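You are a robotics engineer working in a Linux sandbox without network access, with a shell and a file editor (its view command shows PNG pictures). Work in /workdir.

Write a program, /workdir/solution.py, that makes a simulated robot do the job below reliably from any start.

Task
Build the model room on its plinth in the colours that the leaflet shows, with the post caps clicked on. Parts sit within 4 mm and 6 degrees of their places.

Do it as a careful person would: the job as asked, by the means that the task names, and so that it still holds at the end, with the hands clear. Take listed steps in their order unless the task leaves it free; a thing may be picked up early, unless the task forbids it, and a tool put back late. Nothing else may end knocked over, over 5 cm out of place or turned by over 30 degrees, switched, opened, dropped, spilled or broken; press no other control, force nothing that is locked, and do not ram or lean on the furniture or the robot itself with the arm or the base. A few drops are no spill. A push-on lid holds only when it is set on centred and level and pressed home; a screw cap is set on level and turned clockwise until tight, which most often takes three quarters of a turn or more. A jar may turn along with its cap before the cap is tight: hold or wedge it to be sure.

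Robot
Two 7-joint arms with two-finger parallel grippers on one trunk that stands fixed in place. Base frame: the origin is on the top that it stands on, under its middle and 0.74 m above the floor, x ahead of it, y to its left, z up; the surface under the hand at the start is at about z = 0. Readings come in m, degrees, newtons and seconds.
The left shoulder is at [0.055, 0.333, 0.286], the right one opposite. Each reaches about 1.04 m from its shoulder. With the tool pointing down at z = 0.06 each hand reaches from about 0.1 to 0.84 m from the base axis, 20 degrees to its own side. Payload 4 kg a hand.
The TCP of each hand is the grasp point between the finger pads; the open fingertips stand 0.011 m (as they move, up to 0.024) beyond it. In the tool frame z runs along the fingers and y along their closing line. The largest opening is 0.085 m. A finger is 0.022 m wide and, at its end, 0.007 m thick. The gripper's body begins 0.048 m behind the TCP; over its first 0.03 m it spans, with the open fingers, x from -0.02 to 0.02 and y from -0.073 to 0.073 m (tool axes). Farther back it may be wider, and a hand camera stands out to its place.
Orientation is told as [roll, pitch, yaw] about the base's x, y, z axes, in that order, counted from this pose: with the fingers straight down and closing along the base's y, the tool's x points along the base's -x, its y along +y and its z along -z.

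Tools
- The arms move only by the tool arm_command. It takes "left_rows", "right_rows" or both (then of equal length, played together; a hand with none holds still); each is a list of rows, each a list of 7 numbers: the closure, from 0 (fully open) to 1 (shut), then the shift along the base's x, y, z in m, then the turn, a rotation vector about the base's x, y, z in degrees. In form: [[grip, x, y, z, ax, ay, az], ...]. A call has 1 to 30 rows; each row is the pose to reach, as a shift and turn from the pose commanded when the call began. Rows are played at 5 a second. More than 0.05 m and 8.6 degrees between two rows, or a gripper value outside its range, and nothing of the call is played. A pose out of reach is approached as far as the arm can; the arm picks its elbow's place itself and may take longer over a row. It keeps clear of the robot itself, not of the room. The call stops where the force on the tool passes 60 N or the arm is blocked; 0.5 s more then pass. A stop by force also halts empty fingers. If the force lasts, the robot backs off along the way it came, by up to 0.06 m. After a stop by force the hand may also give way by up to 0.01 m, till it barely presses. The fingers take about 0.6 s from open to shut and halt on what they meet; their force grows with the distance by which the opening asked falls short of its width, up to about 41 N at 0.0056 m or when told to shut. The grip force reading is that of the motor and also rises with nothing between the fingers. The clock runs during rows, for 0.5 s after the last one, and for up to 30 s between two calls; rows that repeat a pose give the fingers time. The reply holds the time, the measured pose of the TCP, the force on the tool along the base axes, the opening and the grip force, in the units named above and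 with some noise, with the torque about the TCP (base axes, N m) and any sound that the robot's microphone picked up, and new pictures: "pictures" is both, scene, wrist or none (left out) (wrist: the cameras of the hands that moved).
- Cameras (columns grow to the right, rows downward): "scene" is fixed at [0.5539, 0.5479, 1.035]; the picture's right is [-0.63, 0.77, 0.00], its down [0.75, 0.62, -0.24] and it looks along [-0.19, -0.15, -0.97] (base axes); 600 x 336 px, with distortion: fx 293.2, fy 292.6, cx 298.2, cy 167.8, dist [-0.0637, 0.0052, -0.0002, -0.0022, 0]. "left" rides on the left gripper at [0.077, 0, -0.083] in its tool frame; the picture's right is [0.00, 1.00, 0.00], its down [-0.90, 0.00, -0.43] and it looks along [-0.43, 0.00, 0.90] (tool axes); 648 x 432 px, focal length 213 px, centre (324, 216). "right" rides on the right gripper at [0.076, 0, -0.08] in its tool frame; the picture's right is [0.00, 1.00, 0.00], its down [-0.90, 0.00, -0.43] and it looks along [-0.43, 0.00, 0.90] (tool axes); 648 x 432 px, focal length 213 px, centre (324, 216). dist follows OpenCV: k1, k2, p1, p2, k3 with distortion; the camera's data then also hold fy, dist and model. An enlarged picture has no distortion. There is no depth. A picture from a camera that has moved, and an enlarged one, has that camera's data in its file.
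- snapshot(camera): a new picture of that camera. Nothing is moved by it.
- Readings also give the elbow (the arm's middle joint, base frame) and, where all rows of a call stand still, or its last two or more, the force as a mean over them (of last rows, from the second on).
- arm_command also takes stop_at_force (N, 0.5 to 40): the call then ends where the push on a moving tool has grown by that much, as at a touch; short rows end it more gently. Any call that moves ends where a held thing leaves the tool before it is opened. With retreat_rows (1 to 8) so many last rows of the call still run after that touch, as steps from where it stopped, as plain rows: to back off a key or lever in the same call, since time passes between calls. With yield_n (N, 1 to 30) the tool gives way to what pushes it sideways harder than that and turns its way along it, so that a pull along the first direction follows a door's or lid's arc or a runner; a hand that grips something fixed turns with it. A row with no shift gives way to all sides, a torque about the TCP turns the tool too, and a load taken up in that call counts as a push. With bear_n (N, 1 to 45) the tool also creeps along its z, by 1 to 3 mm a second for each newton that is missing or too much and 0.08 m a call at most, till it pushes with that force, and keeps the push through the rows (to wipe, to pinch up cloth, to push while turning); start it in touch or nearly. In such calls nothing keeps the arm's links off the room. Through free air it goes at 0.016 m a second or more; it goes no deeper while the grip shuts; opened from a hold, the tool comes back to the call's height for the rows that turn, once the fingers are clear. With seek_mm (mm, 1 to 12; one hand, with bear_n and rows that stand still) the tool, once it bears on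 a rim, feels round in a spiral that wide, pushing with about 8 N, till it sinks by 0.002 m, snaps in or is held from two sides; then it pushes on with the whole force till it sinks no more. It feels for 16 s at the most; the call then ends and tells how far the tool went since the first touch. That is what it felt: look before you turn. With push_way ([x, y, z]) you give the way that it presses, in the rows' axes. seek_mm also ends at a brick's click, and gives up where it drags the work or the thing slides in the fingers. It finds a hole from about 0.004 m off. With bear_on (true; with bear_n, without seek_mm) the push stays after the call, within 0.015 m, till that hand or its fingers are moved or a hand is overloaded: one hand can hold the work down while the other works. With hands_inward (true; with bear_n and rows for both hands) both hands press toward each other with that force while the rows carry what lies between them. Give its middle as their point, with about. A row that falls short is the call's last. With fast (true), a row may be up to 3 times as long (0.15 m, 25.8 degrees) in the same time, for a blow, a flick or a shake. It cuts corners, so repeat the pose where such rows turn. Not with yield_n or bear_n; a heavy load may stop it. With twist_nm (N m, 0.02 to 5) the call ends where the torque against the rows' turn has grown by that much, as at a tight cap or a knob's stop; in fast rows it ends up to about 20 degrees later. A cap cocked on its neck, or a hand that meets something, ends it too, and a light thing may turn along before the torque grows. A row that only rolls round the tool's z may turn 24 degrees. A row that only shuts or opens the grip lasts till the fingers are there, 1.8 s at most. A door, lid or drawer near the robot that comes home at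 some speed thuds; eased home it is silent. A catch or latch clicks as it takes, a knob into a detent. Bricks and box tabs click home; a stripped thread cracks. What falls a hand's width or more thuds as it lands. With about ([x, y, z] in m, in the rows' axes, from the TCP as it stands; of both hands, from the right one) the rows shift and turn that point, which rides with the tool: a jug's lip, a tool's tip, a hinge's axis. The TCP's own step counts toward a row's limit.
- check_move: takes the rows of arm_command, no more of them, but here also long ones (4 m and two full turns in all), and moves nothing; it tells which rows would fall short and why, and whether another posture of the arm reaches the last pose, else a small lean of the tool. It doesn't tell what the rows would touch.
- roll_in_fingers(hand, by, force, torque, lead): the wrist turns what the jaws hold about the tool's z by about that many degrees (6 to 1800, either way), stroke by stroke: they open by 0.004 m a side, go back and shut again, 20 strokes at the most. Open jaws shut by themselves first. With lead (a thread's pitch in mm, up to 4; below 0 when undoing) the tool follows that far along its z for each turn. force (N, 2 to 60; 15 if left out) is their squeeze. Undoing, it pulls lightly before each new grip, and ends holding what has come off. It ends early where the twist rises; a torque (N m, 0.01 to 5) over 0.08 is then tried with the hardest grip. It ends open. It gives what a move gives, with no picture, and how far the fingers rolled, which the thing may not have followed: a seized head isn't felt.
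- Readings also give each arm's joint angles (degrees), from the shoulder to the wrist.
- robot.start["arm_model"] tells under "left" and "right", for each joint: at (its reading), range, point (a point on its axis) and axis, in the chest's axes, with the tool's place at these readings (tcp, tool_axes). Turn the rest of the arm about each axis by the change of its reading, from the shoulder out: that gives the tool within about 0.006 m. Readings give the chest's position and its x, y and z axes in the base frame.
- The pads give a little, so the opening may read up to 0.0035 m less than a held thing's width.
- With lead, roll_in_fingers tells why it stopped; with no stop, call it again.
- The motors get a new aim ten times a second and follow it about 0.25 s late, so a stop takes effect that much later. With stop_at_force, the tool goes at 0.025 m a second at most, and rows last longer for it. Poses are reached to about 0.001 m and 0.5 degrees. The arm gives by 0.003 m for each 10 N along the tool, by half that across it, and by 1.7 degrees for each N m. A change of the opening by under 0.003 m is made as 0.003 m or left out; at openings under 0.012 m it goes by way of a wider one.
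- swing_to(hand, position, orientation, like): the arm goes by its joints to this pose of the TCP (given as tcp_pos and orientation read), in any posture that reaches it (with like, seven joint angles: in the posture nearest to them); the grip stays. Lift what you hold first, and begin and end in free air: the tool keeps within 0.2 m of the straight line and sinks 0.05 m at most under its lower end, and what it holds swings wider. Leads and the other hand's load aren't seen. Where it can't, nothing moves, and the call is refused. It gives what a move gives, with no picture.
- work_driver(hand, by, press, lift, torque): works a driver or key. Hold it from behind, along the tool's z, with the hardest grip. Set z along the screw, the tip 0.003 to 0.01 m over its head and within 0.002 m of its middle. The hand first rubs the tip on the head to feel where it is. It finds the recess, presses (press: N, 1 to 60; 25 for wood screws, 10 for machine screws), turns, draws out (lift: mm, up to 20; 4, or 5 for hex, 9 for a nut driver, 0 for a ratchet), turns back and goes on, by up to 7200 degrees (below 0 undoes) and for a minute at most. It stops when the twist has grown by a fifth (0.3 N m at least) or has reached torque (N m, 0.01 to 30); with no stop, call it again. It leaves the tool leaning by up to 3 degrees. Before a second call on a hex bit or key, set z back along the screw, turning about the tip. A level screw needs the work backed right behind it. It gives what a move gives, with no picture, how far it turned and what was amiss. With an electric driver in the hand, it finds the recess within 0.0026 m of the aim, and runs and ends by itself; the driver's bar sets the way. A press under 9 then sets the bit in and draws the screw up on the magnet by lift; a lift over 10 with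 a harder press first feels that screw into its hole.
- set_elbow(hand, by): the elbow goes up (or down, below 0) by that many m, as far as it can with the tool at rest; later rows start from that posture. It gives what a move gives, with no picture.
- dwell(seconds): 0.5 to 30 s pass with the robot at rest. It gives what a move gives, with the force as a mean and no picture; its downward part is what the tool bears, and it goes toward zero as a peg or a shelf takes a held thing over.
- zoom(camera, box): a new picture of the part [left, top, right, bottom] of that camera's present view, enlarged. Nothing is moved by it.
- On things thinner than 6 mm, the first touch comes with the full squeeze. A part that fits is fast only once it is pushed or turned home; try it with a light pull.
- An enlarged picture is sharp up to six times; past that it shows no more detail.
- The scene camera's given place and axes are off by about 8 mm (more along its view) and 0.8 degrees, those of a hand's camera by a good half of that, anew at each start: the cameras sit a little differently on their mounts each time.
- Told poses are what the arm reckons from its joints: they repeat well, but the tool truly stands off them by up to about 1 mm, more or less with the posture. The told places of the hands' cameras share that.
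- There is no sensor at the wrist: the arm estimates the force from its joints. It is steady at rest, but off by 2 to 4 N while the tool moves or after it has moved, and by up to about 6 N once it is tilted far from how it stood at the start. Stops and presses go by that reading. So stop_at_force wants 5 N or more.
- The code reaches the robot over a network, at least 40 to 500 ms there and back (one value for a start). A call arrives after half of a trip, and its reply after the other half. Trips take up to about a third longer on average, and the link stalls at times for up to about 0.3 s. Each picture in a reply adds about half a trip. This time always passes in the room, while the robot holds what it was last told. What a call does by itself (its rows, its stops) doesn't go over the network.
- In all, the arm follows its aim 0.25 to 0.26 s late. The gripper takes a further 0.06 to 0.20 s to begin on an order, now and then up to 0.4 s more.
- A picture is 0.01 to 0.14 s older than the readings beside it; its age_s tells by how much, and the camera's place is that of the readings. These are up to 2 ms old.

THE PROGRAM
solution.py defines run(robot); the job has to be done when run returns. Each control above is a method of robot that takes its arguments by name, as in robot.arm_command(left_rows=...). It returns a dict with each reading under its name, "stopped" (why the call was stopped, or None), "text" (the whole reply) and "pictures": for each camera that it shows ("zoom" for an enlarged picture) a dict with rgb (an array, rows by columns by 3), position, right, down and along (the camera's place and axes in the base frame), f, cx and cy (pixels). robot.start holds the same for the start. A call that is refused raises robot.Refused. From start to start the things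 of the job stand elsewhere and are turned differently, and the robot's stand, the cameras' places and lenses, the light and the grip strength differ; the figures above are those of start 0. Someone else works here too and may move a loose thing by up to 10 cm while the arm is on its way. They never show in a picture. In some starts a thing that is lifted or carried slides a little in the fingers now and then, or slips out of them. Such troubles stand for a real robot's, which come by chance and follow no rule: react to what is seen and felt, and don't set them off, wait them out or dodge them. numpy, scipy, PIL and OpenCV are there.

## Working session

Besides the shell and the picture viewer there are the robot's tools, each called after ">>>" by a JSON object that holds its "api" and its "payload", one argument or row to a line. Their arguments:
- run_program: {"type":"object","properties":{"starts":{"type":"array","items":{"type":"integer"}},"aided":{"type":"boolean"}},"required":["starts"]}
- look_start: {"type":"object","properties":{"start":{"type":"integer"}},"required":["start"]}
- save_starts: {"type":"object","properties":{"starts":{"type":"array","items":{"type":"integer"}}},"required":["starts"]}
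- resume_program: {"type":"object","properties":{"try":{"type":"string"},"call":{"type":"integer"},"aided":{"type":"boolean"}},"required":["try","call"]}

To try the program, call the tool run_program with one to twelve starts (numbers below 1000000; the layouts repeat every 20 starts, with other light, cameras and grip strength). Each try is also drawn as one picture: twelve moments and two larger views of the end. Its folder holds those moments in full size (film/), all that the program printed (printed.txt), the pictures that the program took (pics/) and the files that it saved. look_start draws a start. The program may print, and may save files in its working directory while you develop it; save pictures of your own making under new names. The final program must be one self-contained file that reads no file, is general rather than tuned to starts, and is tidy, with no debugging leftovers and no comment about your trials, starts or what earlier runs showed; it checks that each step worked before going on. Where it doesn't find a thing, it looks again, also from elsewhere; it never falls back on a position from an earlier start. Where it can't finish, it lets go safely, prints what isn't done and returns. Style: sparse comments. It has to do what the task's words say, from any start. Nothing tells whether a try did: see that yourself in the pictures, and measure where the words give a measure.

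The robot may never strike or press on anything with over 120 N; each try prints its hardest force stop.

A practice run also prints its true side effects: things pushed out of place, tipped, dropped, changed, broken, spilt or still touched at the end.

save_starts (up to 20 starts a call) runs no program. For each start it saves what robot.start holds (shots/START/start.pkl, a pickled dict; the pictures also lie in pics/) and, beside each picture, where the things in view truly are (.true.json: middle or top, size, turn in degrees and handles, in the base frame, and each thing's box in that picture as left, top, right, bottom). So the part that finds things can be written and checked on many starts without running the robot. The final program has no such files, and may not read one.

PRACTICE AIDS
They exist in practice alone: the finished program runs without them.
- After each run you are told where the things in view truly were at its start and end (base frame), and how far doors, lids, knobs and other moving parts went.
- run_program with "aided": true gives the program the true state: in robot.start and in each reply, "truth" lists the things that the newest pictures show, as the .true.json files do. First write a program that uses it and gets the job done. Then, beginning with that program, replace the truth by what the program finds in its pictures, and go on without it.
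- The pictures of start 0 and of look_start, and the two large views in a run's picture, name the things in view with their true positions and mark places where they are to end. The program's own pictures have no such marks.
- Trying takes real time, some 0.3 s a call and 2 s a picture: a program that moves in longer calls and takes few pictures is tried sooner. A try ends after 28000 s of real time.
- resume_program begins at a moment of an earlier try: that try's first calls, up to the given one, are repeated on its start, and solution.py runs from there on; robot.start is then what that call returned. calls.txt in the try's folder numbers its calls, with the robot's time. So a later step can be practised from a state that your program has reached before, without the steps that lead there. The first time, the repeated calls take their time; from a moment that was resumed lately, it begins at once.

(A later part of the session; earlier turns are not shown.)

```bash
cd /workdir && cat dev/src/p6_job.py dev/src/p7_build.py dev/debug.py
```

```text
# ---------------------------------------------------------------- looking round the table

LOOKOUT = 0.205
BORDER = Boxes.spans((-95, 95, 61, 95, 0, 22), (-95, -61, -95, 95, 0, 22), (87, 95, -95, 95, 0, 22), (-95, 95, -95, -87, 0, 22))
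ON_TABLE = leeway((25, 25, 0.4), (0.05, 0.05, 8))
FINE = (3, 2, 1.2, 1.2)


def outline(shape, pose, margin):
    return Boxes((0, 0, 0), shape.size / 2 + margin).at(pose).corners()[0]


def levelled(pose):
    """The pose, turned so that its axis nearest to the vertical is vertical."""
    axis = pose[:3, np.abs(pose[2, :3]).argmax()]
    return turned(pose, swing(axis, Z * np.sign(axis[2])), pose[:3, 3])


class Bench:
    """The arms, and what is known of the plinth and the parts."""

    def __init__(self, robot):
        self.link = Link(robot)
        self.arm, self.helper = Arm(self.link, 'left'), Arm(self.link, 'right')
        self.plinth = None
        self.built, self.loose, self.leads = {}, [], []
        self.stands, self.trays = Boxes(), ()
        self.held, self.sweeps, self.overview = None, 0, []

    def look(self, points=None, arm=None):
        arm = arm or self.arm
        if points is None:
            picture = self.link.call('snapshot', camera=arm.side)['pictures'][arm.side]
        else:
            picture = self.link.call('zoom', camera=arm.side, box=arm.camera.frame_box(arm.pose, points))['pictures']['zoom']
        return View(picture, arm.camera, arm.front())

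    def structure(self, without=None):
        return sum((shape.boxes.at(self.plinth @ T) for name, (shape, T) in self.built.items() if name != without), Boxes())

    def screens(self, without=None):
        """All known things but the plinth and one loose or built part."""
        return sum((thing.shape.boxes.at(thing.pose) for thing in self.loose if thing is not without), self.structure(without))

    def room(self, without=None):
        boxes = self.stands
        for arm in (self.arm, self.helper):
            boxes += sum((Boxes(arm.shoulder * (1, 1, 0.5), (0.06, 0.025, 0.2), turn(Z, a)) for a in range(0, 180, 45)), Boxes())
        if self.plinth is not None:
            boxes += PLINTH.boxes.at(self.plinth) + self.screens(without)
        return Room(boxes, self.trays)

    def travel(self, goal, arm=None):
        """Up, across at the lowest clear height, and down to the goal."""
        arm = arm or self.arm
        start, winding = arm.aim, arm.winding(arm.aim, goal)
        distance, degrees = gap(start, goal)
        if distance < 0.012 and degrees < 6:
            return arm.reach(goal)
        points = np.vstack([skin[::2] for skin in arm.skin(max(arm.opening, arm.width))])
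        if self.held and arm.holding:
            points = np.vstack([points, apply(self.held[1], self.held[0].skin)])
        height, room = max(start[2, 3], goal[2, 3]), self.room()
        route = arm.route(*(shifted(T, (height - T[2, 3]) * Z) for T in (start, goal)), winding)
        lift, floor = 0.0, 0.08 if np.linalg.norm((start - goal)[:2, 3]) > 0.06 else 0.03
        for T in route:
            low = apply(T, points)
            low = low[low[:, 2] < min(low[:, 2].min() + 0.15, 0.2)]
            while len(low) and lift < 0.3 and (low[:, 2].min() + lift < floor or room.distance(low + lift * Z) < 0.012):
                lift += 0.01
        route = [shifted(T, lift * Z) for T in route]
        rise = arm.line([shifted(start, (height + lift - start[2, 3]) * Z)])
        arm.play(rise + route + steps(route[-1], goal, 0.04))
        if np.any(np.greater(gap(arm.pose, goal), (5 * MM, 3))):
            raise Trouble(f'the {arm.side} hand did not get where it was sent')
        arm.raise_elbow()

    def vantage(self, place, yaw, height=LOOKOUT):
        """The hand over the place, or as near to that as it can be; at yaw 0 the camera is on the far side."""
        arm = self.arm
        out = arm.azimuth(place)
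        p = arm.shoulder * (1, 1, 0) + np.clip(arm.radius(place), 0.22, 0.64) * bearing(out) + height * Z
        return frame(p, tool_down(out + 180 + yaw))

    def circle(self, place, points, yaws=(-115, 0, 115)):
        """Views of the points from several sides."""
        views, roll = [], self.arm.posture(self.arm.aim)[2]
        for yaw in sorted(yaws, reverse=roll < 0):
            self.travel(self.vantage(place, yaw))
            views.append(self.look(points))
        return views

    def park(self, arm):
        out = 0.0
        yaw = np.clip(-arm.posture(arm.aim)[2], -120, 120)
        self.travel(frame(arm.shoulder * (1, 1, 0) + (0.3, 0, 0.33), tool_down(out + 180 + yaw)), arm)

    def spot_plinth(self):
        """A first idea of where the plinth is."""
        pictures, arms = self.link.robot.start['pictures'], (self.arm, self.helper)
        views = [View(pictures[arm.side], arm.camera, arm.front()) for arm in arms]
        views.append(View(pictures['scene'], Camera(pictures['scene'])))
        for out in (0, 30, -30, None):
            guesses = [guess for view in views for guess in plinth_guesses(view) if guess[0] > 0.64]
            if guesses:
                return max(guesses, key=lambda guess: guess[0])[1]
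            for arm in arms if out is not None else ():
                self.travel(frame(arm.shoulder * (1, 1, 0) + 0.34 * bearing(out) + 0.3 * Z, tool_down(out + 180)), arm)
            views = [self.look(arm=arm) for arm in arms]
        raise Trouble('the plinth is nowhere in sight')

    def set_up(self):
        """Picks the working arm, finds its camera's true place and colour cast on the plinth, and surveys the table."""
        place = self.spot_plinth()[:3, 3]
        self.arm, self.helper = sorted((self.arm, self.helper), key=lambda arm: arm.radius(place))
        self.park(self.helper)
        for _ in range(4):
            self.travel(self.vantage(place, np.clip(-self.arm.posture(self.arm.aim)[2], -90, 90), 0.27))
            guesses = plinth_guesses(self.look())
            if not guesses:
                continue
            place = guesses[0][1][:3, 3]
            views = self.circle(place, outline(PLINTH, guesses[0][1], 0.02), (-135, -45, 45, 135))
            fit = Fit(PLINTH, guesses[0][1], views, ON_TABLE, reach=(16, 12, 9, 7, 5) + FINE, camera=self.arm.camera)
            if fit.score > 0.75:
                break
            self.arm.camera.error = np.eye(4)
        else:
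            raise Trouble('the plinth could not be measured')
        self.plinth = fit.pose
        balance_on_plinth(views, self.plinth)
        self.sweep(views)

    def sweep(self, plinth_views=()):
        """Looks over the table, each time from other places, and notes where parts seem to be."""
        arm, centre = self.arm, self.plinth[:3, 3]
        span, outward = (54, 63, 45, 72)[self.sweeps % 4], 0.04 * (self.sweeps % 3)
        turns = np.linspace(-span, span, 7) * (1 if wrap(arm.azimuth(arm.aim[:3, 3]) - arm.azimuth(centre)) < 0 else -1)
        self.sweeps += 1
        self.overview = []
        for i, degrees in enumerate(turns):
            radius = max(arm.radius(centre), 0.25) + (0.09 + outward) * (i % 2 == self.sweeps % 2)
            self.travel(self.vantage(arm.shoulder + radius * bearing(arm.azimuth(centre) + degrees), 0, 0.26))
            self.overview.append(self.look())
        if plinth_views:
            self.plinth = Fit(PLINTH, self.plinth, plinth_views + self.overview, ON_TABLE, reach=FINE, camera=arm.camera).pose
        self.leads = [fit for fit in self.detect(self.overview, centre, 0.5) if fit.quality > 0.25]
        for lead in self.leads:
            if lead.quality > 0.75 and all(gap(lead.pose, thing.pose)[0] > 0.02 for thing in self.loose):
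                self.loose.append(lead)

    def detect(self, views, centre, radius):
        """Fits for all that looks like a loose part, best first."""
        known = self.structure()
        shapes = [shape for shape in PARTS if shape is GREY or any(shape is s and name not in self.built for name, s, _ in STEPS)]
        hull = Hull(views, {shape.colour for shape in shapes}, centre, radius, BORDER.at(self.plinth) + known)
        known += PLINTH.boxes.at(self.plinth)
        fits = sorted((best_fit(guesses, views, known) for guesses in candidates(hull, shapes)), key=lambda fit: -fit.quality)
        kept = []
        for fit in fits:
            taken = sum((other.shape.boxes.at(other.pose) for other in kept), known)
            if np.mean(taken.distance(apply(fit.pose, fit.shape.skin)) < 1 * MM) < 0.45:
                kept.append(fit)
        return kept

    def inspect(self, place):
        """A close look at the parts round a place."""
        region = np.array([(x, y, z) for x in (-0.11, 0.11) for y in (-0.11, 0.11) for z in (0, 0.1)]) + place * (1, 1, 0)
        views = self.circle(place, region)
        self.track_plinth(views, needed=False)
        found = [fit for fit in self.detect(views, place, 0.17) if fit.quality > 0.4]
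        self.loose = [thing for thing in self.loose if np.linalg.norm(thing.pose[:2, 3] - place[:2]) > 0.1
                      and all(gap(thing.pose, fit.pose)[0] > 0.02 for fit in found)] + found
        for i, thing in enumerate(self.loose):
            if thing in found:
                self.loose[i] = self.refine(thing, views)
        self.loose = [thing for thing in self.loose if thing.quality > 0.55 or thing.shape is GREY]
        for thing in self.loose:
            if thing.shape is POST and thing.pose[2, 2] > 0.99 and self.stands.distance(thing.pose[None, :3, 3]) > 0.07:
                self.stands += Boxes.spans((-19, 19, -19, 19, -89, -63)).at(thing.pose)
        ticks = np.arange(-0.1, 0.1, 2 * MM)
        cells = np.array([(x, y, TRAY) for x in ticks for y in ticks]) + place * (1, 1, 0)
        self.trays = cells[share_seen(views, 'tray', cells, self.screens()) > 0.6, :2]
        return views

    def refine(self, thing, views):
        """The part's pose with its neighbours taken into account; level, if that fits as well."""
        screens, shape = self.screens(thing) + PLINTH.boxes.at(self.plinth), thing.shape
        guesses = cap_guesses(thing.pose[:3, 3]) if shape is CAP else [thing.pose]
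        free = best_fit([(shape, T) for T in guesses], views, screens, leeway(8, 15))
        flat = frame(free.pose[:3, 3]) if shape is CAP else levelled(free.pose)
        level = Fit(shape, flat, views, leeway(5, np.where(np.abs(flat[2, :3]) > 0.9, 5, 0.05)), screens, (5,) + FINE)
        return level if level.quality > free.quality - 0.025 else free

    def track_plinth(self, views, needed=True, held=Boxes()):
        """Follows the plinth, which is loose; True if it is where it was thought to be."""
        fit = Fit(PLINTH, self.plinth, views, ON_TABLE, self.screens() + held, (7, 5) + FINE)
        if fit.score > 0.5 and fit.count > 60:
            if needed or gap(fit.pose, self.plinth)[0] > 2 * MM:
                self.plinth = fit.pose
            return True
        return False

    def find_plinth(self):
        for yaw, height in ((0, 0.3), (90, 0.33), (-90, 0.33)):
            self.travel(self.vantage(self.plinth[:3, 3], yaw, height))
            view, was = self.look(), self.plinth
            held = self.held[0].boxes.at(self.arm.pose @ self.held[1]) if self.held else Boxes()
            fits = []
            for pose in [was] + [T @ frame(R=turn(Z, a)) for _, T in plinth_guesses(view)[:3] for a in range(0, 360, 90)]:
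                self.plinth = pose
                fits.append(Fit(PLINTH, pose, [view], ON_TABLE, self.structure() + held, (14, 10, 7, 5) + FINE))
            best = max(fits, key=lambda fit: fit.score * min(fit.count, 150))
            self.plinth = best.pose if best.score > 0.6 else was
            if best.score > 0.6:
                return
        raise Trouble('the plinth was not found again')


# ---------------------------------------------------------------- building

def posts_of(target):
    """The names of the posts that a part at this place of the plinth goes between or onto."""
    return [name for name, shape, T in STEPS if shape is POST and np.linalg.norm((T - target)[:2, 3]) < 0.08]


def entry_height(shape, target):
    """How far over its seat a part first meets what it goes into."""
    if shape is POST:
        return 16 * MM
    return POST_TOP + 8 * MM + shape.size[2] / 2 - target[2, 3]


class Builder(Bench):
    def __init__(self, robot):
        super().__init__(robot)
        self.shunned = []

    def seat(self, shape, target):
        """Where a part ends and where it enters, with the posts standing as they were seen."""
        seat = self.plinth @ target
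        entry = shifted(seat, entry_height(shape, target) * Z)
        if shape is not POST:
            tops = [apply(self.plinth @ self.built[name][1], 0.064 * Z) for name in posts_of(target)]
            entry[:2, 3] = np.mean(tops, 0)[:2]
            if shape is CAP:
                seat[:2, 3] = entry[:2, 3]
            else:
                entry[:3, :3] = turn(Z, (heading(tops[1] - tops[0]) - heading(seat[:3, 0]) + 90) % 180 - 90) @ seat[:3, :3]
        return seat, entry

    def best_setting(self, shape, target, tool, width):
        """Cost, flip and height of release for putting a part in its place with the tool at this pose on it."""
        seat = self.seat(shape, target)[0]
        room, best = self.room().around(seat[:3, 3]), (np.inf, None, 0)
        for flip in shape.flips[::2 if shape is CAP else 1]:
            T = seat @ flip @ tool
            if T[2, 2] < -0.6 and abs(T[2, 1]) < 0.2:
                for early in (0, 0.008, 0.016, 0.024, 0.034) if shape.size[0] > 0.1 else (0,):
                    if early / 0.02 < best[0]:
                        cost = room.strain(self.arm, shifted(T, early * Z), width + 8 * MM, rises=(0, 0.015, 0.04, 0.07))
                        best = min(best, (cost + early / 0.02, flip, early), key=lambda option: option[0])
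        return best

    def locate(self, shape):
        """A loose part of this shape, freshly seen from close by."""
        for _ in range(3):
            tried = []
            for lead in sorted(self.loose + self.leads, key=lambda fit: -fit.quality):
                place = lead.pose[:3, 3]
                alike = lead.shape is shape or (lead.shape.colour == shape.colour and lead.quality < 0.7)
                if alike and len(tried) < 4 and all(np.linalg.norm((place - p)[:2]) > 0.06 for p in tried):
                    tried.append(place)
                    self.leads = [other for other in self.leads if other is not lead]
                    self.inspect(place)
                    near = [thing for thing in self.loose if thing.shape is shape and thing.quality > 0.65
                            and np.linalg.norm((thing.pose[:3, 3] - place)[:2]) < 0.08]
                    if near:
                        return max(near, key=lambda thing: thing.quality - 3 * gap(thing.pose, lead.pose)[0])
            self.sweep()
        raise Trouble(f'no {shape.colour} {shape.kind} was found')

    def pick(self, thing, pose, grip, opening):
        arm, shape = self.arm, thing.shape
        T = pose @ grip.tool
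        way = approach(T)
        tips = apply(T, arm.skin(opening)[0])
        rise = ((apply(pose, shape.skin) @ way).max() - (tips @ way).min()) + 0.012
        arm.opening = opening
        self.travel(shifted(T, rise * way))
        view = self.look(outline(shape, pose, 0.012))
        upright = np.abs(pose[2, :3]) > 0.7
        spread = leeway(np.where(upright, 0.5, 4), np.where(upright & (shape is not CAP), 3, 0.3))
        fit = Fit(shape, pose, [view], spread, self.screens(thing) + PLINTH.boxes.at(self.plinth), (6, 4) + FINE)
        if fit.count > 15 and (fit.quality < 0.4 or gap(fit.pose, pose)[0] > 5 * MM):
            raise Trouble(f'the {shape.kind} is not where it was')
        T = fit.pose @ grip.tool
        arm.reach(shifted(T, rise * way))
        self.shunned.append(T)
        if not arm.feel(T, 7) and gap(arm.pose, T)[0] > 2 * MM:
            arm.move(shifted(arm.aim, rise * way))
            raise Trouble(f'the fingers met something beside the {shape.kind}')
        if abs(arm.grip() - grip.width + 1 * MM) > 3 * MM:
            arm.open(opening)
            arm.move(shifted(arm.aim, rise * way))
            raise Trouble(f'the fingers did not close on the {shape.kind}')
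        self.shunned.pop()
        self.loose.remove(thing)
        self.leads = [lead for lead in self.leads if gap(lead.pose, pose)[0] > 0.02]
        self.held = shape, inv(grip.tool)
        arm.move(shifted(arm.aim, 0.028 * Z), step=0.01)

    def measure_hold(self, views):
        """Finds how the part sits in the fingers now."""
        shape, hold = self.held
        pose, screens = self.arm.pose @ hold, self.structure()
        spread = leeway((2.5, 1, 6), (0.4, 5 if shape is CAP else 2, 0.4))
        fits = [Fit(shape, pose, views, spread, screens, (4,) + FINE, start=shifted(pose, -slid * Z)) for slid in (0, 0.005, 0.011)]
        fit = max(fits, key=lambda fit: fit.quality)
        if fit.quality > 0.35:
            self.held = shape, inv(self.arm.pose) @ fit.pose
        return fit

    def measure_posts(self, names, views, held=Boxes()):
        for name in names:
            pose = self.plinth @ self.built[name][1]
            foot = frame((0, 0, -0.07))
            fit = Fit(POST, pose, views, leeway((1, 1, 0.3), (0.8, 0.8, 1)), self.screens(name) + held + PLINTH.boxes.at(self.plinth), FINE)
            if fit.score + fit.creases > 0.5:
                self.built[name] = POST, inv(self.plinth) @ fit.pose

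    def line_up(self, target, flip):
        """Holds the part just over its entry, going by pictures that show both."""
        arm, shape = self.arm, self.held[0]
        for _ in range(4):
            self.travel(shifted(self.seat(shape, target)[1], 0.012 * Z) @ flip @ inv(self.held[1]))
            pose = arm.pose @ self.held[1]
            near = outline(shape, pose, 0.014)
            views = [self.look(np.vstack([near, outline(PLINTH, self.plinth, 0)])), self.look(near)]
            self.measure_hold(views)
            held = shape.boxes.at(arm.pose @ self.held[1]).grown(0.5 * MM)
            if not self.track_plinth(views, held=held):
                self.find_plinth()
                continue
            if shape is not POST:
                self.measure_posts(posts_of(target), views, held)
            goal = shifted(self.seat(shape, target)[1], 0.012 * Z) @ flip @ inv(self.held[1])
            if np.linalg.norm((goal - arm.pose)[:2, 3]) < 3 * MM and gap(goal, arm.pose)[1] < 3:
                return
        raise Trouble(f'the {shape.kind} could not be lined up')

    def let_go(self):
        arm = self.arm
        arm.open(arm.width + 9 * MM)
        self.held = None
        arm.move(shifted(arm.aim, 0.045 * approach(arm.aim)), step=0.015)

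    def put(self, target):
        """Lowers the held part into its place and lets go."""
        arm, shape = self.arm, self.held[0]
        cost, flip, early = self.best_setting(shape, target, inv(self.held[1]), arm.width)
        if cost == np.inf:
            raise Trouble(f'the hand has no room to put the {shape.kind} in')
        for aside in ((0, 0), (0, 0), (0, 1), (0, -1), (1, 0), (-1, 0)):
            self.line_up(target, flip)
            seat, entry = (T @ flip @ frame(np.r_[aside, 0] * MM) @ inv(self.held[1]) for T in self.seat(shape, target))
            arm.reach(shifted(entry, 0.005 * Z), step=0.01)
            if self.lower(shape, seat, entry, early):
                return self.let_go()
            arm.move(shifted(entry, 0.012 * Z), step=0.015)
        raise Trouble(f'the {shape.kind} would not go in')

    def lower(self, shape, seat, entry, early):
        arm = self.arm
        if shape is CAP:
            arm.feel(shifted(seat, -3 * MM * Z), 8, 0.002)
            return arm.press(30)
        if shape is POST:
            arm.feel(shifted(seat, -5 * MM * Z), 12, 0.002)
            return arm.pose[2, 3] - seat[2, 3] < 9 * MM
        if not arm.feel(shifted(entry, -0.018 * Z), 9, 0.002):
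            return False
        arm.feel(shifted(seat, (early or -2 * MM) * Z), 9)
        return arm.pose[2, 3] - seat[2, 3] < early + 0.02

    def check(self, name, shape, target):
        """How far the part is from its place, by a look from two sides; None if it is not there."""
        seat = self.plinth @ target
        views = self.circle(seat[:3, 3], outline(shape, seat, 0.035), (-60, 60))
        self.track_plinth(views, needed=False)
        screens = self.screens(name) + PLINTH.boxes.at(self.plinth)
        seat = self.plinth @ target
        fit = best_fit([(shape, shifted(seat, h * Z)) for h in (0, 0.008, 0.02)], views, screens, leeway((2, 2, 6), 3))
        return fit

    def do(self, name, shape, target):
        thing = self.locate(shape)
        room = self.room(thing).around(thing.pose[:3, 3])
        plan = choose_grip(self.arm, room, shape, thing.pose,
                           lambda grip: self.best_setting(shape, target, grip.tool, grip.width)[0], self.shunned)
        if not plan:
            raise Trouble('no grip')
        self.pick(thing, *plan[1:])
        self.put(target)
        fit = self.check(name, shape, target)
        self.built[name] = shape, inv(self.plinth) @ fit.pose if shape is POST else target


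def run(robot):
    job = Builder(robot)
    job.set_up()
    for step in STEPS:
        job.do(*step)
import time as _time, traceback as _tb, pickle as _pk
_log = open('log.txt', 'w')
_S = dict(n=0, truth=[], job=None, depth=0)
_NAMES = {'model plinth': PLINTH, 'grooved post': POST, 'green dado panel': GREEN, 'blue dado panel': BLUE, 'dado rail': RAIL,
          'yellow window wall': YELLOW, 'pink clock wall': PINK, 'post cap': CAP, 'grey window wall': GREY}
def _say(*a):
    print(f"[{_S['n']}]" + ' ' * _S['depth'], *a, file=_log, flush=True)
def _v(p, k=1e3, d=1):
    return '(' + ','.join(f'{x * k:.{d}f}' for x in np.ravel(p)) + ')'
def _true(shape, p):
    ts = [t for t in _S['truth'] if _NAMES.get(t['name']) is shape]
    if not ts: return ''
    off = np.array([0, 0, .004 if shape is POST else -.011 if shape is PLINTH else 0])
    t = min(ts, key=lambda t: np.linalg.norm(t['centre'] + off - p))
    return f" true{_v(t['centre'] + off, d=0)}y{t['yaw']:.0f}t{t['tilt']}"
def _fit(f):
    return (f"{f.shape.kind[:4]}/{f.shape.colour[:3]} q{f.quality:.2f} s{f.score:.2f} n{f.count} {_v(f.pose[:3, 3])}"
            f"y{heading(f.pose[:3, 0]):.1f}t{angle(f.pose[:3, 2], Z):.1f}" + _true(f.shape, f.pose[:3, 3]))
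def _short(t):
    t = str(t or '')
    return 'TOUCH' if 'as much as was asked' in t else t[:110]
_call = Link.call
def _logged_call(self, tool, **k):
    _S['n'] += 1
    r = _call(self, tool, **k)
    if r.get('truth'): _S['truth'] = r['truth']
    if 'left_tcp_pos' in r:
        side = 'right' if 'right_rows' in k or k.get('hand') == 'right' else 'left'
        extra = {a: b for a, b in k.items() if not a.endswith('rows') and a != 'pictures'}
        odd = {a: b for a, b in r.items() if not a.startswith(('left', 'right', 'chest', 'stopped')) and a not in ('time', 'text', 'pictures', 'truth', 'stopped')}
        if r['stopped'] or extra or odd:
            _say(' >', tool[:3], side[0], ' '.join(f'{a[:4]}={b}' for a, b in extra.items()), _v(r[side + '_tcp_pos']), 'F', _v(r[side + '_wrist_force'], 1), 'w', r[side + '_grip_width'],
                 _short(r['stopped']), odd or '')
    return r
Link.call = _logged_call
def _wrap(cls, name, before=None, after=None):
    old = getattr(cls, name)
    def new(self, *a, **k):
        if before: _say(name, before(self, *a, **k))
        _S['depth'] += 1
        try:
            r = old(self, *a, **k)
        except Trouble as e:
            if not getattr(e, 'told', 0): _say('!!', name, repr(e)); e.told = 1
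            raise
        finally:
            _S['depth'] -= 1
        if after: _say(name, '->', after(self, r, *a, **k))
        return r
    setattr(cls, name, new)
_init = View.__init__
def _view_init(self, *a, **k):
    _init(self, *a, **k); self.n = _S['n']
View.__init__ = _view_init
def _draw(tag, views, fits, screens=None):
    for v in views:
        im = v.rgb[..., ::-1].copy()
        for sh, pose in fits:
            _, _, px, _, _, ends = visible_edges(sh, pose, v, screens or Boxes())
            for p, e in zip(px, ends):
                cv2.circle(im, tuple(int(x * 16) for x in p), 14, (0, 0, 255) if e else (255, 128, 0), -1, cv2.LINE_AA, 4)
        cv2.imwrite(f'o{v.n:04d}_{tag}.jpg', im)
def _after_inspect(self, views, place):
    _draw('insp', views, [(t.shape, t.pose) for t in self.loose])
    return ''.join('\n       ' + _fit(t) for t in self.loose if np.linalg.norm((t.pose[:3, 3] - place)[:2]) < .09)
def _after_hold(self, fit, views):
    _draw('hold', views, [(fit.shape, fit.pose), (PLINTH, self.plinth)] + [(s, self.plinth @ T) for s, T in self.built.values() if s is POST])
    return _fit(fit) + ' hold' + _v(self.held[1][:3, 3]) + _v(rotvec(self.held[1][:3, :3] @ DOWN), 1) + ' sd' + _v(fit.doubt[:3], d=2)
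_wrap(Bench, 'set_up', None, lambda s, r: f"{s.arm.side} plinth{_v(s.plinth[:3, 3])}y{heading(s.plinth[:3, 0]):.1f}{_true(PLINTH, s.plinth[:3, 3])} cam{_v(twist(s.arm.camera.error)[:3])}{_v(twist(s.arm.camera.error)[3:], 57.3, 2)}")
_wrap(Bench, 'sweep', None, lambda s, r, *a: ' '.join(f"{f.shape.kind[:4]}/{f.shape.colour[:2]}{f.quality:.2f}{_v(f.pose[:2, 3], d=0)}" for f in s.leads))
_wrap(Bench, 'inspect', None, _after_inspect)
_wrap(Bench, 'find_plinth', lambda s: '', lambda s, r: _v(s.plinth[:3, 3]) + _true(PLINTH, s.plinth[:3, 3]))
_wrap(Builder, 'pick', lambda s, t, pose, g, o: f"{_fit(t)} grip{_v(g.tool[:3, 3], d=0)} pitch{angle(g.tool[:3, 2], -Z):.0f} cost{g.cost:.1f} open{o * 1e3:.0f}", lambda s, r, *a: f'w{s.arm.width}')
_wrap(Builder, 'measure_hold', None, _after_hold)
_wrap(Builder, 'measure_posts', None, lambda s, r, names, *a: ' '.join(_v(apply(s.built[n][1], .064 * Z)) for n in names))
_wrap(Builder, 'lower', lambda s, sh, seat, entry, early: f'seat{_v(seat[:3, 3])} entry{_v(entry[:3, 3])} early{early}', lambda s, r, sh, *a: f'{r}' + _true(sh, (s.arm.pose @ s.held[1])[:3, 3]))
_wrap(Builder, 'check', None, lambda s, r, name, sh, target: _fit(r) + ' off' + _v((inv(s.plinth) @ r.pose - target)[:3, 3]) + ' pl' + _v(s.plinth[:2, 3]) + _true(PLINTH, s.plinth[:3, 3]))
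_wrap(Builder, 'do', lambda s, name, *a: f"=========== {name} t={s.link.now['time']:.0f} cpu={_time.process_time():.0f}")
_run = run
def run(robot):
    _S['truth'] = robot.start.get('truth') or []
    try:
        _run(robot)
    except Exception:
        _say(_tb.format_exc()[-1500:]); print('failed')
```

```bash
cd /workdir && wc runs/014_start4/log.txt && ls runs/014_start4 | head -150 | tr '\n' ' ' && cut -c1-230 runs/014_start4/log.txt | awk -F'[][]' '$2>=108 && $2<=200' | head -70
```

```text
  413  7275 51882 runs/014_start4/log.txt
calls.txt film film.png log.txt o0027_insp.jpg o0029_insp.jpg o0031_insp.jpg o0039_hold.jpg o0040_hold.jpg o0045_hold.jpg o0046_hold.jpg o0051_hold.jpg o0052_hold.jpg o0057_hold.jpg o0058_hold.jpg o0068_insp.jpg o0070_insp.jpg o0072_insp.jpg o0080_hold.jpg o0081_hold.jpg o0086_hold.jpg o0087_hold.jpg o0092_hold.jpg o0093_hold.jpg o0098_hold.jpg o0099_hold.jpg o0104_hold.jpg o0105_hold.jpg o0115_insp.jpg o0117_insp.jpg o0119_insp.jpg o0127_hold.jpg o0128_hold.jpg o0133_hold.jpg o0134_hold.jpg o0144_insp.jpg o0146_insp.jpg o0148_insp.jpg o0157_hold.jpg o0158_hold.jpg o0169_insp.jpg o0171_insp.jpg o0174_insp.jpg o0182_hold.jpg o0183_hold.jpg o0185_hold.jpg o0186_hold.jpg o0197_insp.jpg o0199_insp.jpg o0201_insp.jpg o0209_hold.jpg o0210_hold.jpg o0221_insp.jpg o0223_insp.jpg o0225_insp.jpg o0234_hold.jpg o0235_hold.jpg o0241_hold.jpg o0242_hold.jpg o0253_insp.jpg o0255_insp.jpg o0257_insp.jpg o0266_hold.jpg o0267_hold.jpg o0278_insp.jpg o0280_insp.jpg o0282_insp.jpg o0290_hold.jpg o0291_hold.jpg o0302_insp.jpg o0304_insp.jpg o0306_insp.jpg o0316_hold.jpg o0317_hold.jpg o0328_insp.jpg o0330_insp.jpg o0332_insp.jpg o0340_hold.jpg o0341_hold.jpg o0352_insp.jpg o0354_insp.jpg o0356_insp.jpg o0364_hold.jpg o0365_hold.jpg pics printed.txt solution.py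 [108]   > arm_com l {} (360.8,257.8,127.4) F (-1.5,0.1,1.9) w 0.0312  {"left joints allow a turn about the tool's z of": [320.0, -210.0]}
[109]   > arm_com l {} (360.2,257.7,169.3) F (0.1,-2.1,-2.7) w 0.0312  {"left joints allow a turn about the tool's z of": [320.0, -120.0]}
[110]    > arm_com l {} (361.3,259.3,204.3) F (1.5,-1.2,-1.5) w 0.0312  {"left joints allow a turn about the tool's z of": [320.0, -110.0]}
[112]    > arm_com l {} (361.0,259.1,204.6) F (-0.6,-2.8,-1.0) w 0.0312  {"left joints allow a turn about the tool's z of": [200.0, -230.0]}
[113]  check -> post/whi q0.95 s0.76 n132 (361.2,259.4,84.3)y-137.5t0.1 true(361,258,84)y42t0 off(-0.6,-0.1,-1.6) pl(366.3,360.7) true(366,360,0)y-138t0
[113] do =========== post 3 t=171 cpu=26
[114]    > arm_com l {} (281.8,589.7,204.8) F (-0.7,-1.5,-0.2) w 0.0312  {"left joints allow a turn about the tool's z of": [140.0, -290.0]}
[116]    > arm_com l {} (282.2,590.0,204.6) F (-0.6,-1.1,0.2) w 0.0312  {"left joints allow a turn about the tool's z of": [250.0, -180.0]}
[118]    > arm_com l {} (282.3,589.6,205.2) F (-0.5,-0.8,0.0) w 0.0312  {"left joints allow a turn about the tool's z of": [360.0, -60.0]}
[119]  inspect -> 
[119]  pick post/whi q0.95 s0.75 n290 (279.9,591.2,88.7)y-0.3t0.0 true(280,590,89)y90t0 grip(0,0,44) pitch0 cost0.0 open38
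[120]    > arm_com l {} (280.3,590.7,194.8) F (-0.8,-1.7,1.6) w 0.038  {"left joints allow a turn about the tool's z of": [200.0, -230.0]}
[122]    > arm_com l {} (279.3,590.8,195.1) F (0.7,-2.0,0.8) w 0.038  {"left joints allow a turn about the tool's z of": [200.0, -230.0]}
[123]    > arm_com l {'stop_at_force': 7} (280.0,591.3,132.5) F (1.5,-1.2,1.2) w 0.038  {"left joints allow a turn about the tool's z of": [200.0, -300.0]}
[124]    > arm_com l {} (280.0,591.3,132.7) F (1.6,-1.4,1.4) w 0.022  {"left joints allow a turn about the tool's z of": [200.0, -300.0]}
[125]    > arm_com l {} (280.0,591.2,160.5) F (1.1,-0.3,-2.2) w 0.022  {"left joints allow a turn about the tool's z of": [210.0, -310.0]}
[125]  pick -> w0.022
[126]   > arm_com l {} (370.8,461.7,157.7) F (0.7,0.4,0.6) w 0.022  {"left joints allow a turn about the tool's z of": [270.0, -240.0]}
[128]  measure_hold -> post/whi q0.65 s0.55 n128 (371.1,462.8,111.1)y-138.2t1.4 true(371,462,114)y132t1 hold(0.9,-0.7,46.6)(-0.4,-1.4,-0.0) sd(0.66,0.18,1.07)
[129]   > arm_com l {} (370.1,460.5,153.7) F (1.3,-2.7,-1.3) w 0.022  {"left joints allow a turn about the tool's z of": [280.0, -240.0]}
[129]  lower seat(370.3,460.4,132.5) entry(370.3,460.4,148.5) early0
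[130]    > arm_com l {'stop_at_force': 12} (371.1,460.5,145.2) F (-0.5,-1.7,2.3) w 0.022 stopped in row 8 (left hand): the force on the tool changed  {"left joints allow a turn about the tool's z of": [280.0, -240.0], 'stopped in 
[130]  lower -> False true(372,461,102)y132t1
[131]   > arm_com l {} (370.1,460.2,161.2) F (0.0,-1.1,-1.6) w 0.022  {"left joints allow a turn about the tool's z of": [280.0, -240.0]}
[132]   > arm_com l {} (370.7,461.2,160.5) F (0.1,1.7,-1.5) w 0.022  {"left joints allow a turn about the tool's z of": [280.0, -240.0]}
[134]  measure_hold -> post/whi q0.64 s0.53 n122 (371.2,462.9,99.9)y-138.2t0.4 true(371,462,117)y132t2 hold(-0.3,-0.5,60.6)(-0.6,-2.1,-0.0) sd(0.64,0.23,1.02)
[135]   > arm_com l {} (369.8,460.2,166.9) F (0.2,-1.3,-1.7) w 0.022  {"left joints allow a turn about the tool's z of": [280.0, -160.0]}
[135]  lower seat(370.3,460.3,146.4) entry(370.3,460.3,162.4) early0
[136]    > arm_com l {'stop_at_force': 12} (369.8,460.7,145.3) F (0.0,-1.8,-0.4) w 0.022 stopped in row 13 (left hand): the force on the tool changed {"left joints allow a turn about the tool's z of": [280.0, -240.0], 'stopped in 
[136]  lower -> True true(371,462,102)y132t2
[137]   > arm_com l {} (369.8,460.7,145.2) F (0.5,-1.8,-1.0) w 0.0312  {"left joints allow a turn about the tool's z of": [280.0, -240.0]}
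[138]   > arm_com l {} (370.6,459.8,190.1) F (-0.4,-2.0,-1.2) w 0.0312  {"left joints allow a turn about the tool's z of": [280.0, -160.0]}
[139]    > arm_com l {} (371.5,462.4,205.0) F (0.2,-2.4,-0.1) w 0.0312  {"left joints allow a turn about the tool's z of": [310.0, -120.0]}
[141]    > arm_com l {} (371.0,462.4,204.9) F (-0.1,-1.1,0.5) w 0.0312  {"left joints allow a turn about the tool's z of": [190.0, -240.0]}
[142]  check -> post/whi q0.04 s0.12 n199 (370.1,463.5,84.6)y-137.7t1.6 true(314,410,37)y132t90 off(-0.0,-1.5,-1.2) pl(366.0,360.7) true(366,360,0)y-138t0
[142] do =========== blue dado panel t=221 cpu=31
[143]    > arm_com l {} (446.9,73.5,204.5) F (0.7,-1.5,-1.0) w 0.0312  {"left joints allow a turn about the tool's z of": [120.0, -350.0]}
[145]    > arm_com l {} (447.6,73.4,205.6) F (0.9,-2.2,-0.9) w 0.0312  {"left joints allow a turn about the tool's z of": [230.0, -230.0]}
[147]    > arm_com l {} (447.6,74.2,204.5) F (-0.2,-1.2,0.0) w 0.0312  {"left joints allow a turn about the tool's z of": [350.0, -120.0]}
[148]  inspect -> 
[148]  pick dado/blu q1.07 s0.80 n324 (446.9,73.5,28.9)y-94.9t2.4 true(447,73,29)y85t0 grip(0,0,20) pitch0 cost1.2 open22
[149]    > arm_com l {} (449.1,73.7,204.7) F (-2.5,-2.2,0.1) w 0.022  {"left joints allow a turn about the tool's z of": [180.0, -280.0]}
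[150]    > arm_com l {} (448.8,73.0,86.0) F (-0.1,-0.9,-0.1) w 0.022  {"left joints allow a turn about the tool's z of": [170.0, -290.0]}
[152]    > arm_com l {} (450.2,73.0,86.4) F (-1.5,-0.8,-0.4) w 0.022  {"left joints allow a turn about the tool's z of": [170.0, -290.0]}
[153]    > arm_com l {'stop_at_force': 7} (447.5,72.5,49.4) F (0.5,-0.7,2.4) w 0.022  {"left joints allow a turn about the tool's z of": [170.0, -290.0]}
[154]    > arm_com l {} (447.9,72.4,49.5) F (-1.0,0.1,1.2) w 0.006  {"left joints allow a turn about the tool's z of": [170.0, -290.0]}
[155]    > arm_com l {} (447.7,72.8,77.3) F (-0.8,-2.1,-2.4) w 0.006  {"left joints allow a turn about the tool's z of": [170.0, -290.0]}
[155]  pick -> w0.006
[156]   > arm_com l {} (418.7,410.9,211.1) F (-1.2,-3.2,-2.0) w 0.006  {"left joints allow a turn about the tool's z of": [190.0, -240.0]}
[158]  measure_hold -> dado/blu q1.10 s0.92 n80 (419.0,411.4,189.4)y132.3t0.4 true(419,410,191)y132t0 hold(-0.2,-0.4,21.7)(-0.0,-0.3,-0.1) sd(0.43,0.27,3.01)
[158]  measure_posts -> (-74.1,71.9,148.6) (-72.1,-75.2,148.8)
[159]   > arm_com l {} (417.9,411.6,205.4) F (-0.1,-1.9,0.8) w 0.006  {"left joints allow a turn about the tool's z of": [190.0, -240.0]}
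[159]  lower seat(418.2,410.2,65.0) entry(417.8,412.1,201.0) early0.024
[160]    > arm_com l {'stop_at_force': 9} (417.7,412.3,182.8) F (-0.6,-0.8,1.6) w 0.006  {"left joints allow a turn about the tool's z of": [190.0, -310.0]}
[161]    > arm_com l {'stop_at_force': 9} (418.0,410.2,88.7) F (-1.5,-0.6,0.9) w 0.006  {"left joints allow a turn about the tool's z of": [180.0, -300.0]}
[161]  lower -> True true(418,410,69)y132t0
[162]   > arm_com l {} (418.1,409.7,88.4) F (-2.2,-0.5,-0.9) w 0.0147  {"left joints allow a turn about the tool's z of": [180.0, -300.0]}
[163]   > arm_com l {} (418.5,410.7,134.0) F (0.0,-1.5,-0.3) w 0.0147  {"left joints allow a turn about the tool's z of": [190.0, -310.0]}
[164]    > arm_com l {} (418.9,410.4,205.5) F (-0.9,-2.6,0.3) w 0.0147  {"left joints allow a turn about the tool's z of": [190.0, -240.0]}
[166]    > arm_com l {} (418.4,410.5,205.0) F (-1.0,-1.7,-1.0) w 0.0147  {"left joints allow a turn about the tool's z of": [310.0, -120.0]}
[167]  check -> dado/blu q1.15 s0.92 n164 (421.6,413.5,43.7)y-51.5t1.6 true(420,415,43)y128t0 off(-4.2,-0.2,0.4) pl(365.3,362.2) true(366,360,0)y-138t0
[167] do =========== green dado panel t=272 cpu=36
[168]    > arm_com l {} (403.1,77.0,204.6) F (-0.7,1.0,-0.2) w 0.0147  {"left joints allow a turn about the tool's z of": [350.0, -60.0]}
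[170]    > arm_com l {} (403.3,77.9,205.5) F (-0.7,-1.2,-0.2) w 0.0147  {"left joints allow a turn about the tool's z of": [240.0, -180.0]}
[172]    > arm_com l {} (403.4,77.6,205.5) F (0.2,0.1,-0.3) w 0.0147  {"left joints allow a turn about the tool's z of": [120.0, -290.0]}
[173]    > set_elb l {'hand': 'left', 'by': 0.08370140113389757} (402.8,77.4,204.9) F (-0.6,0.2,-0.1) w 0.0147  
[174]  inspect -> 
[174]  pick dado/gre q1.07 s0.80 n324 (401.3,77.5,28.3)y-94.8t3.1 true(402,77,29)y85t0 grip(0,0,29) pitch0 cost2.5 open14
[175]    > arm_com l {} (404.0,76.9,86.0) F (-0.5,-0.6,0.2) w 0.0147  {"left joints allow a turn about the tool's z of": [170.0, -290.0]}
[177]    > arm_com l {} (404.9,77.3,85.2) F (-1.0,0.7,-1.2) w 0.0147  {"left joints allow a turn about the tool's z of": [170.0, -290.0]}
```

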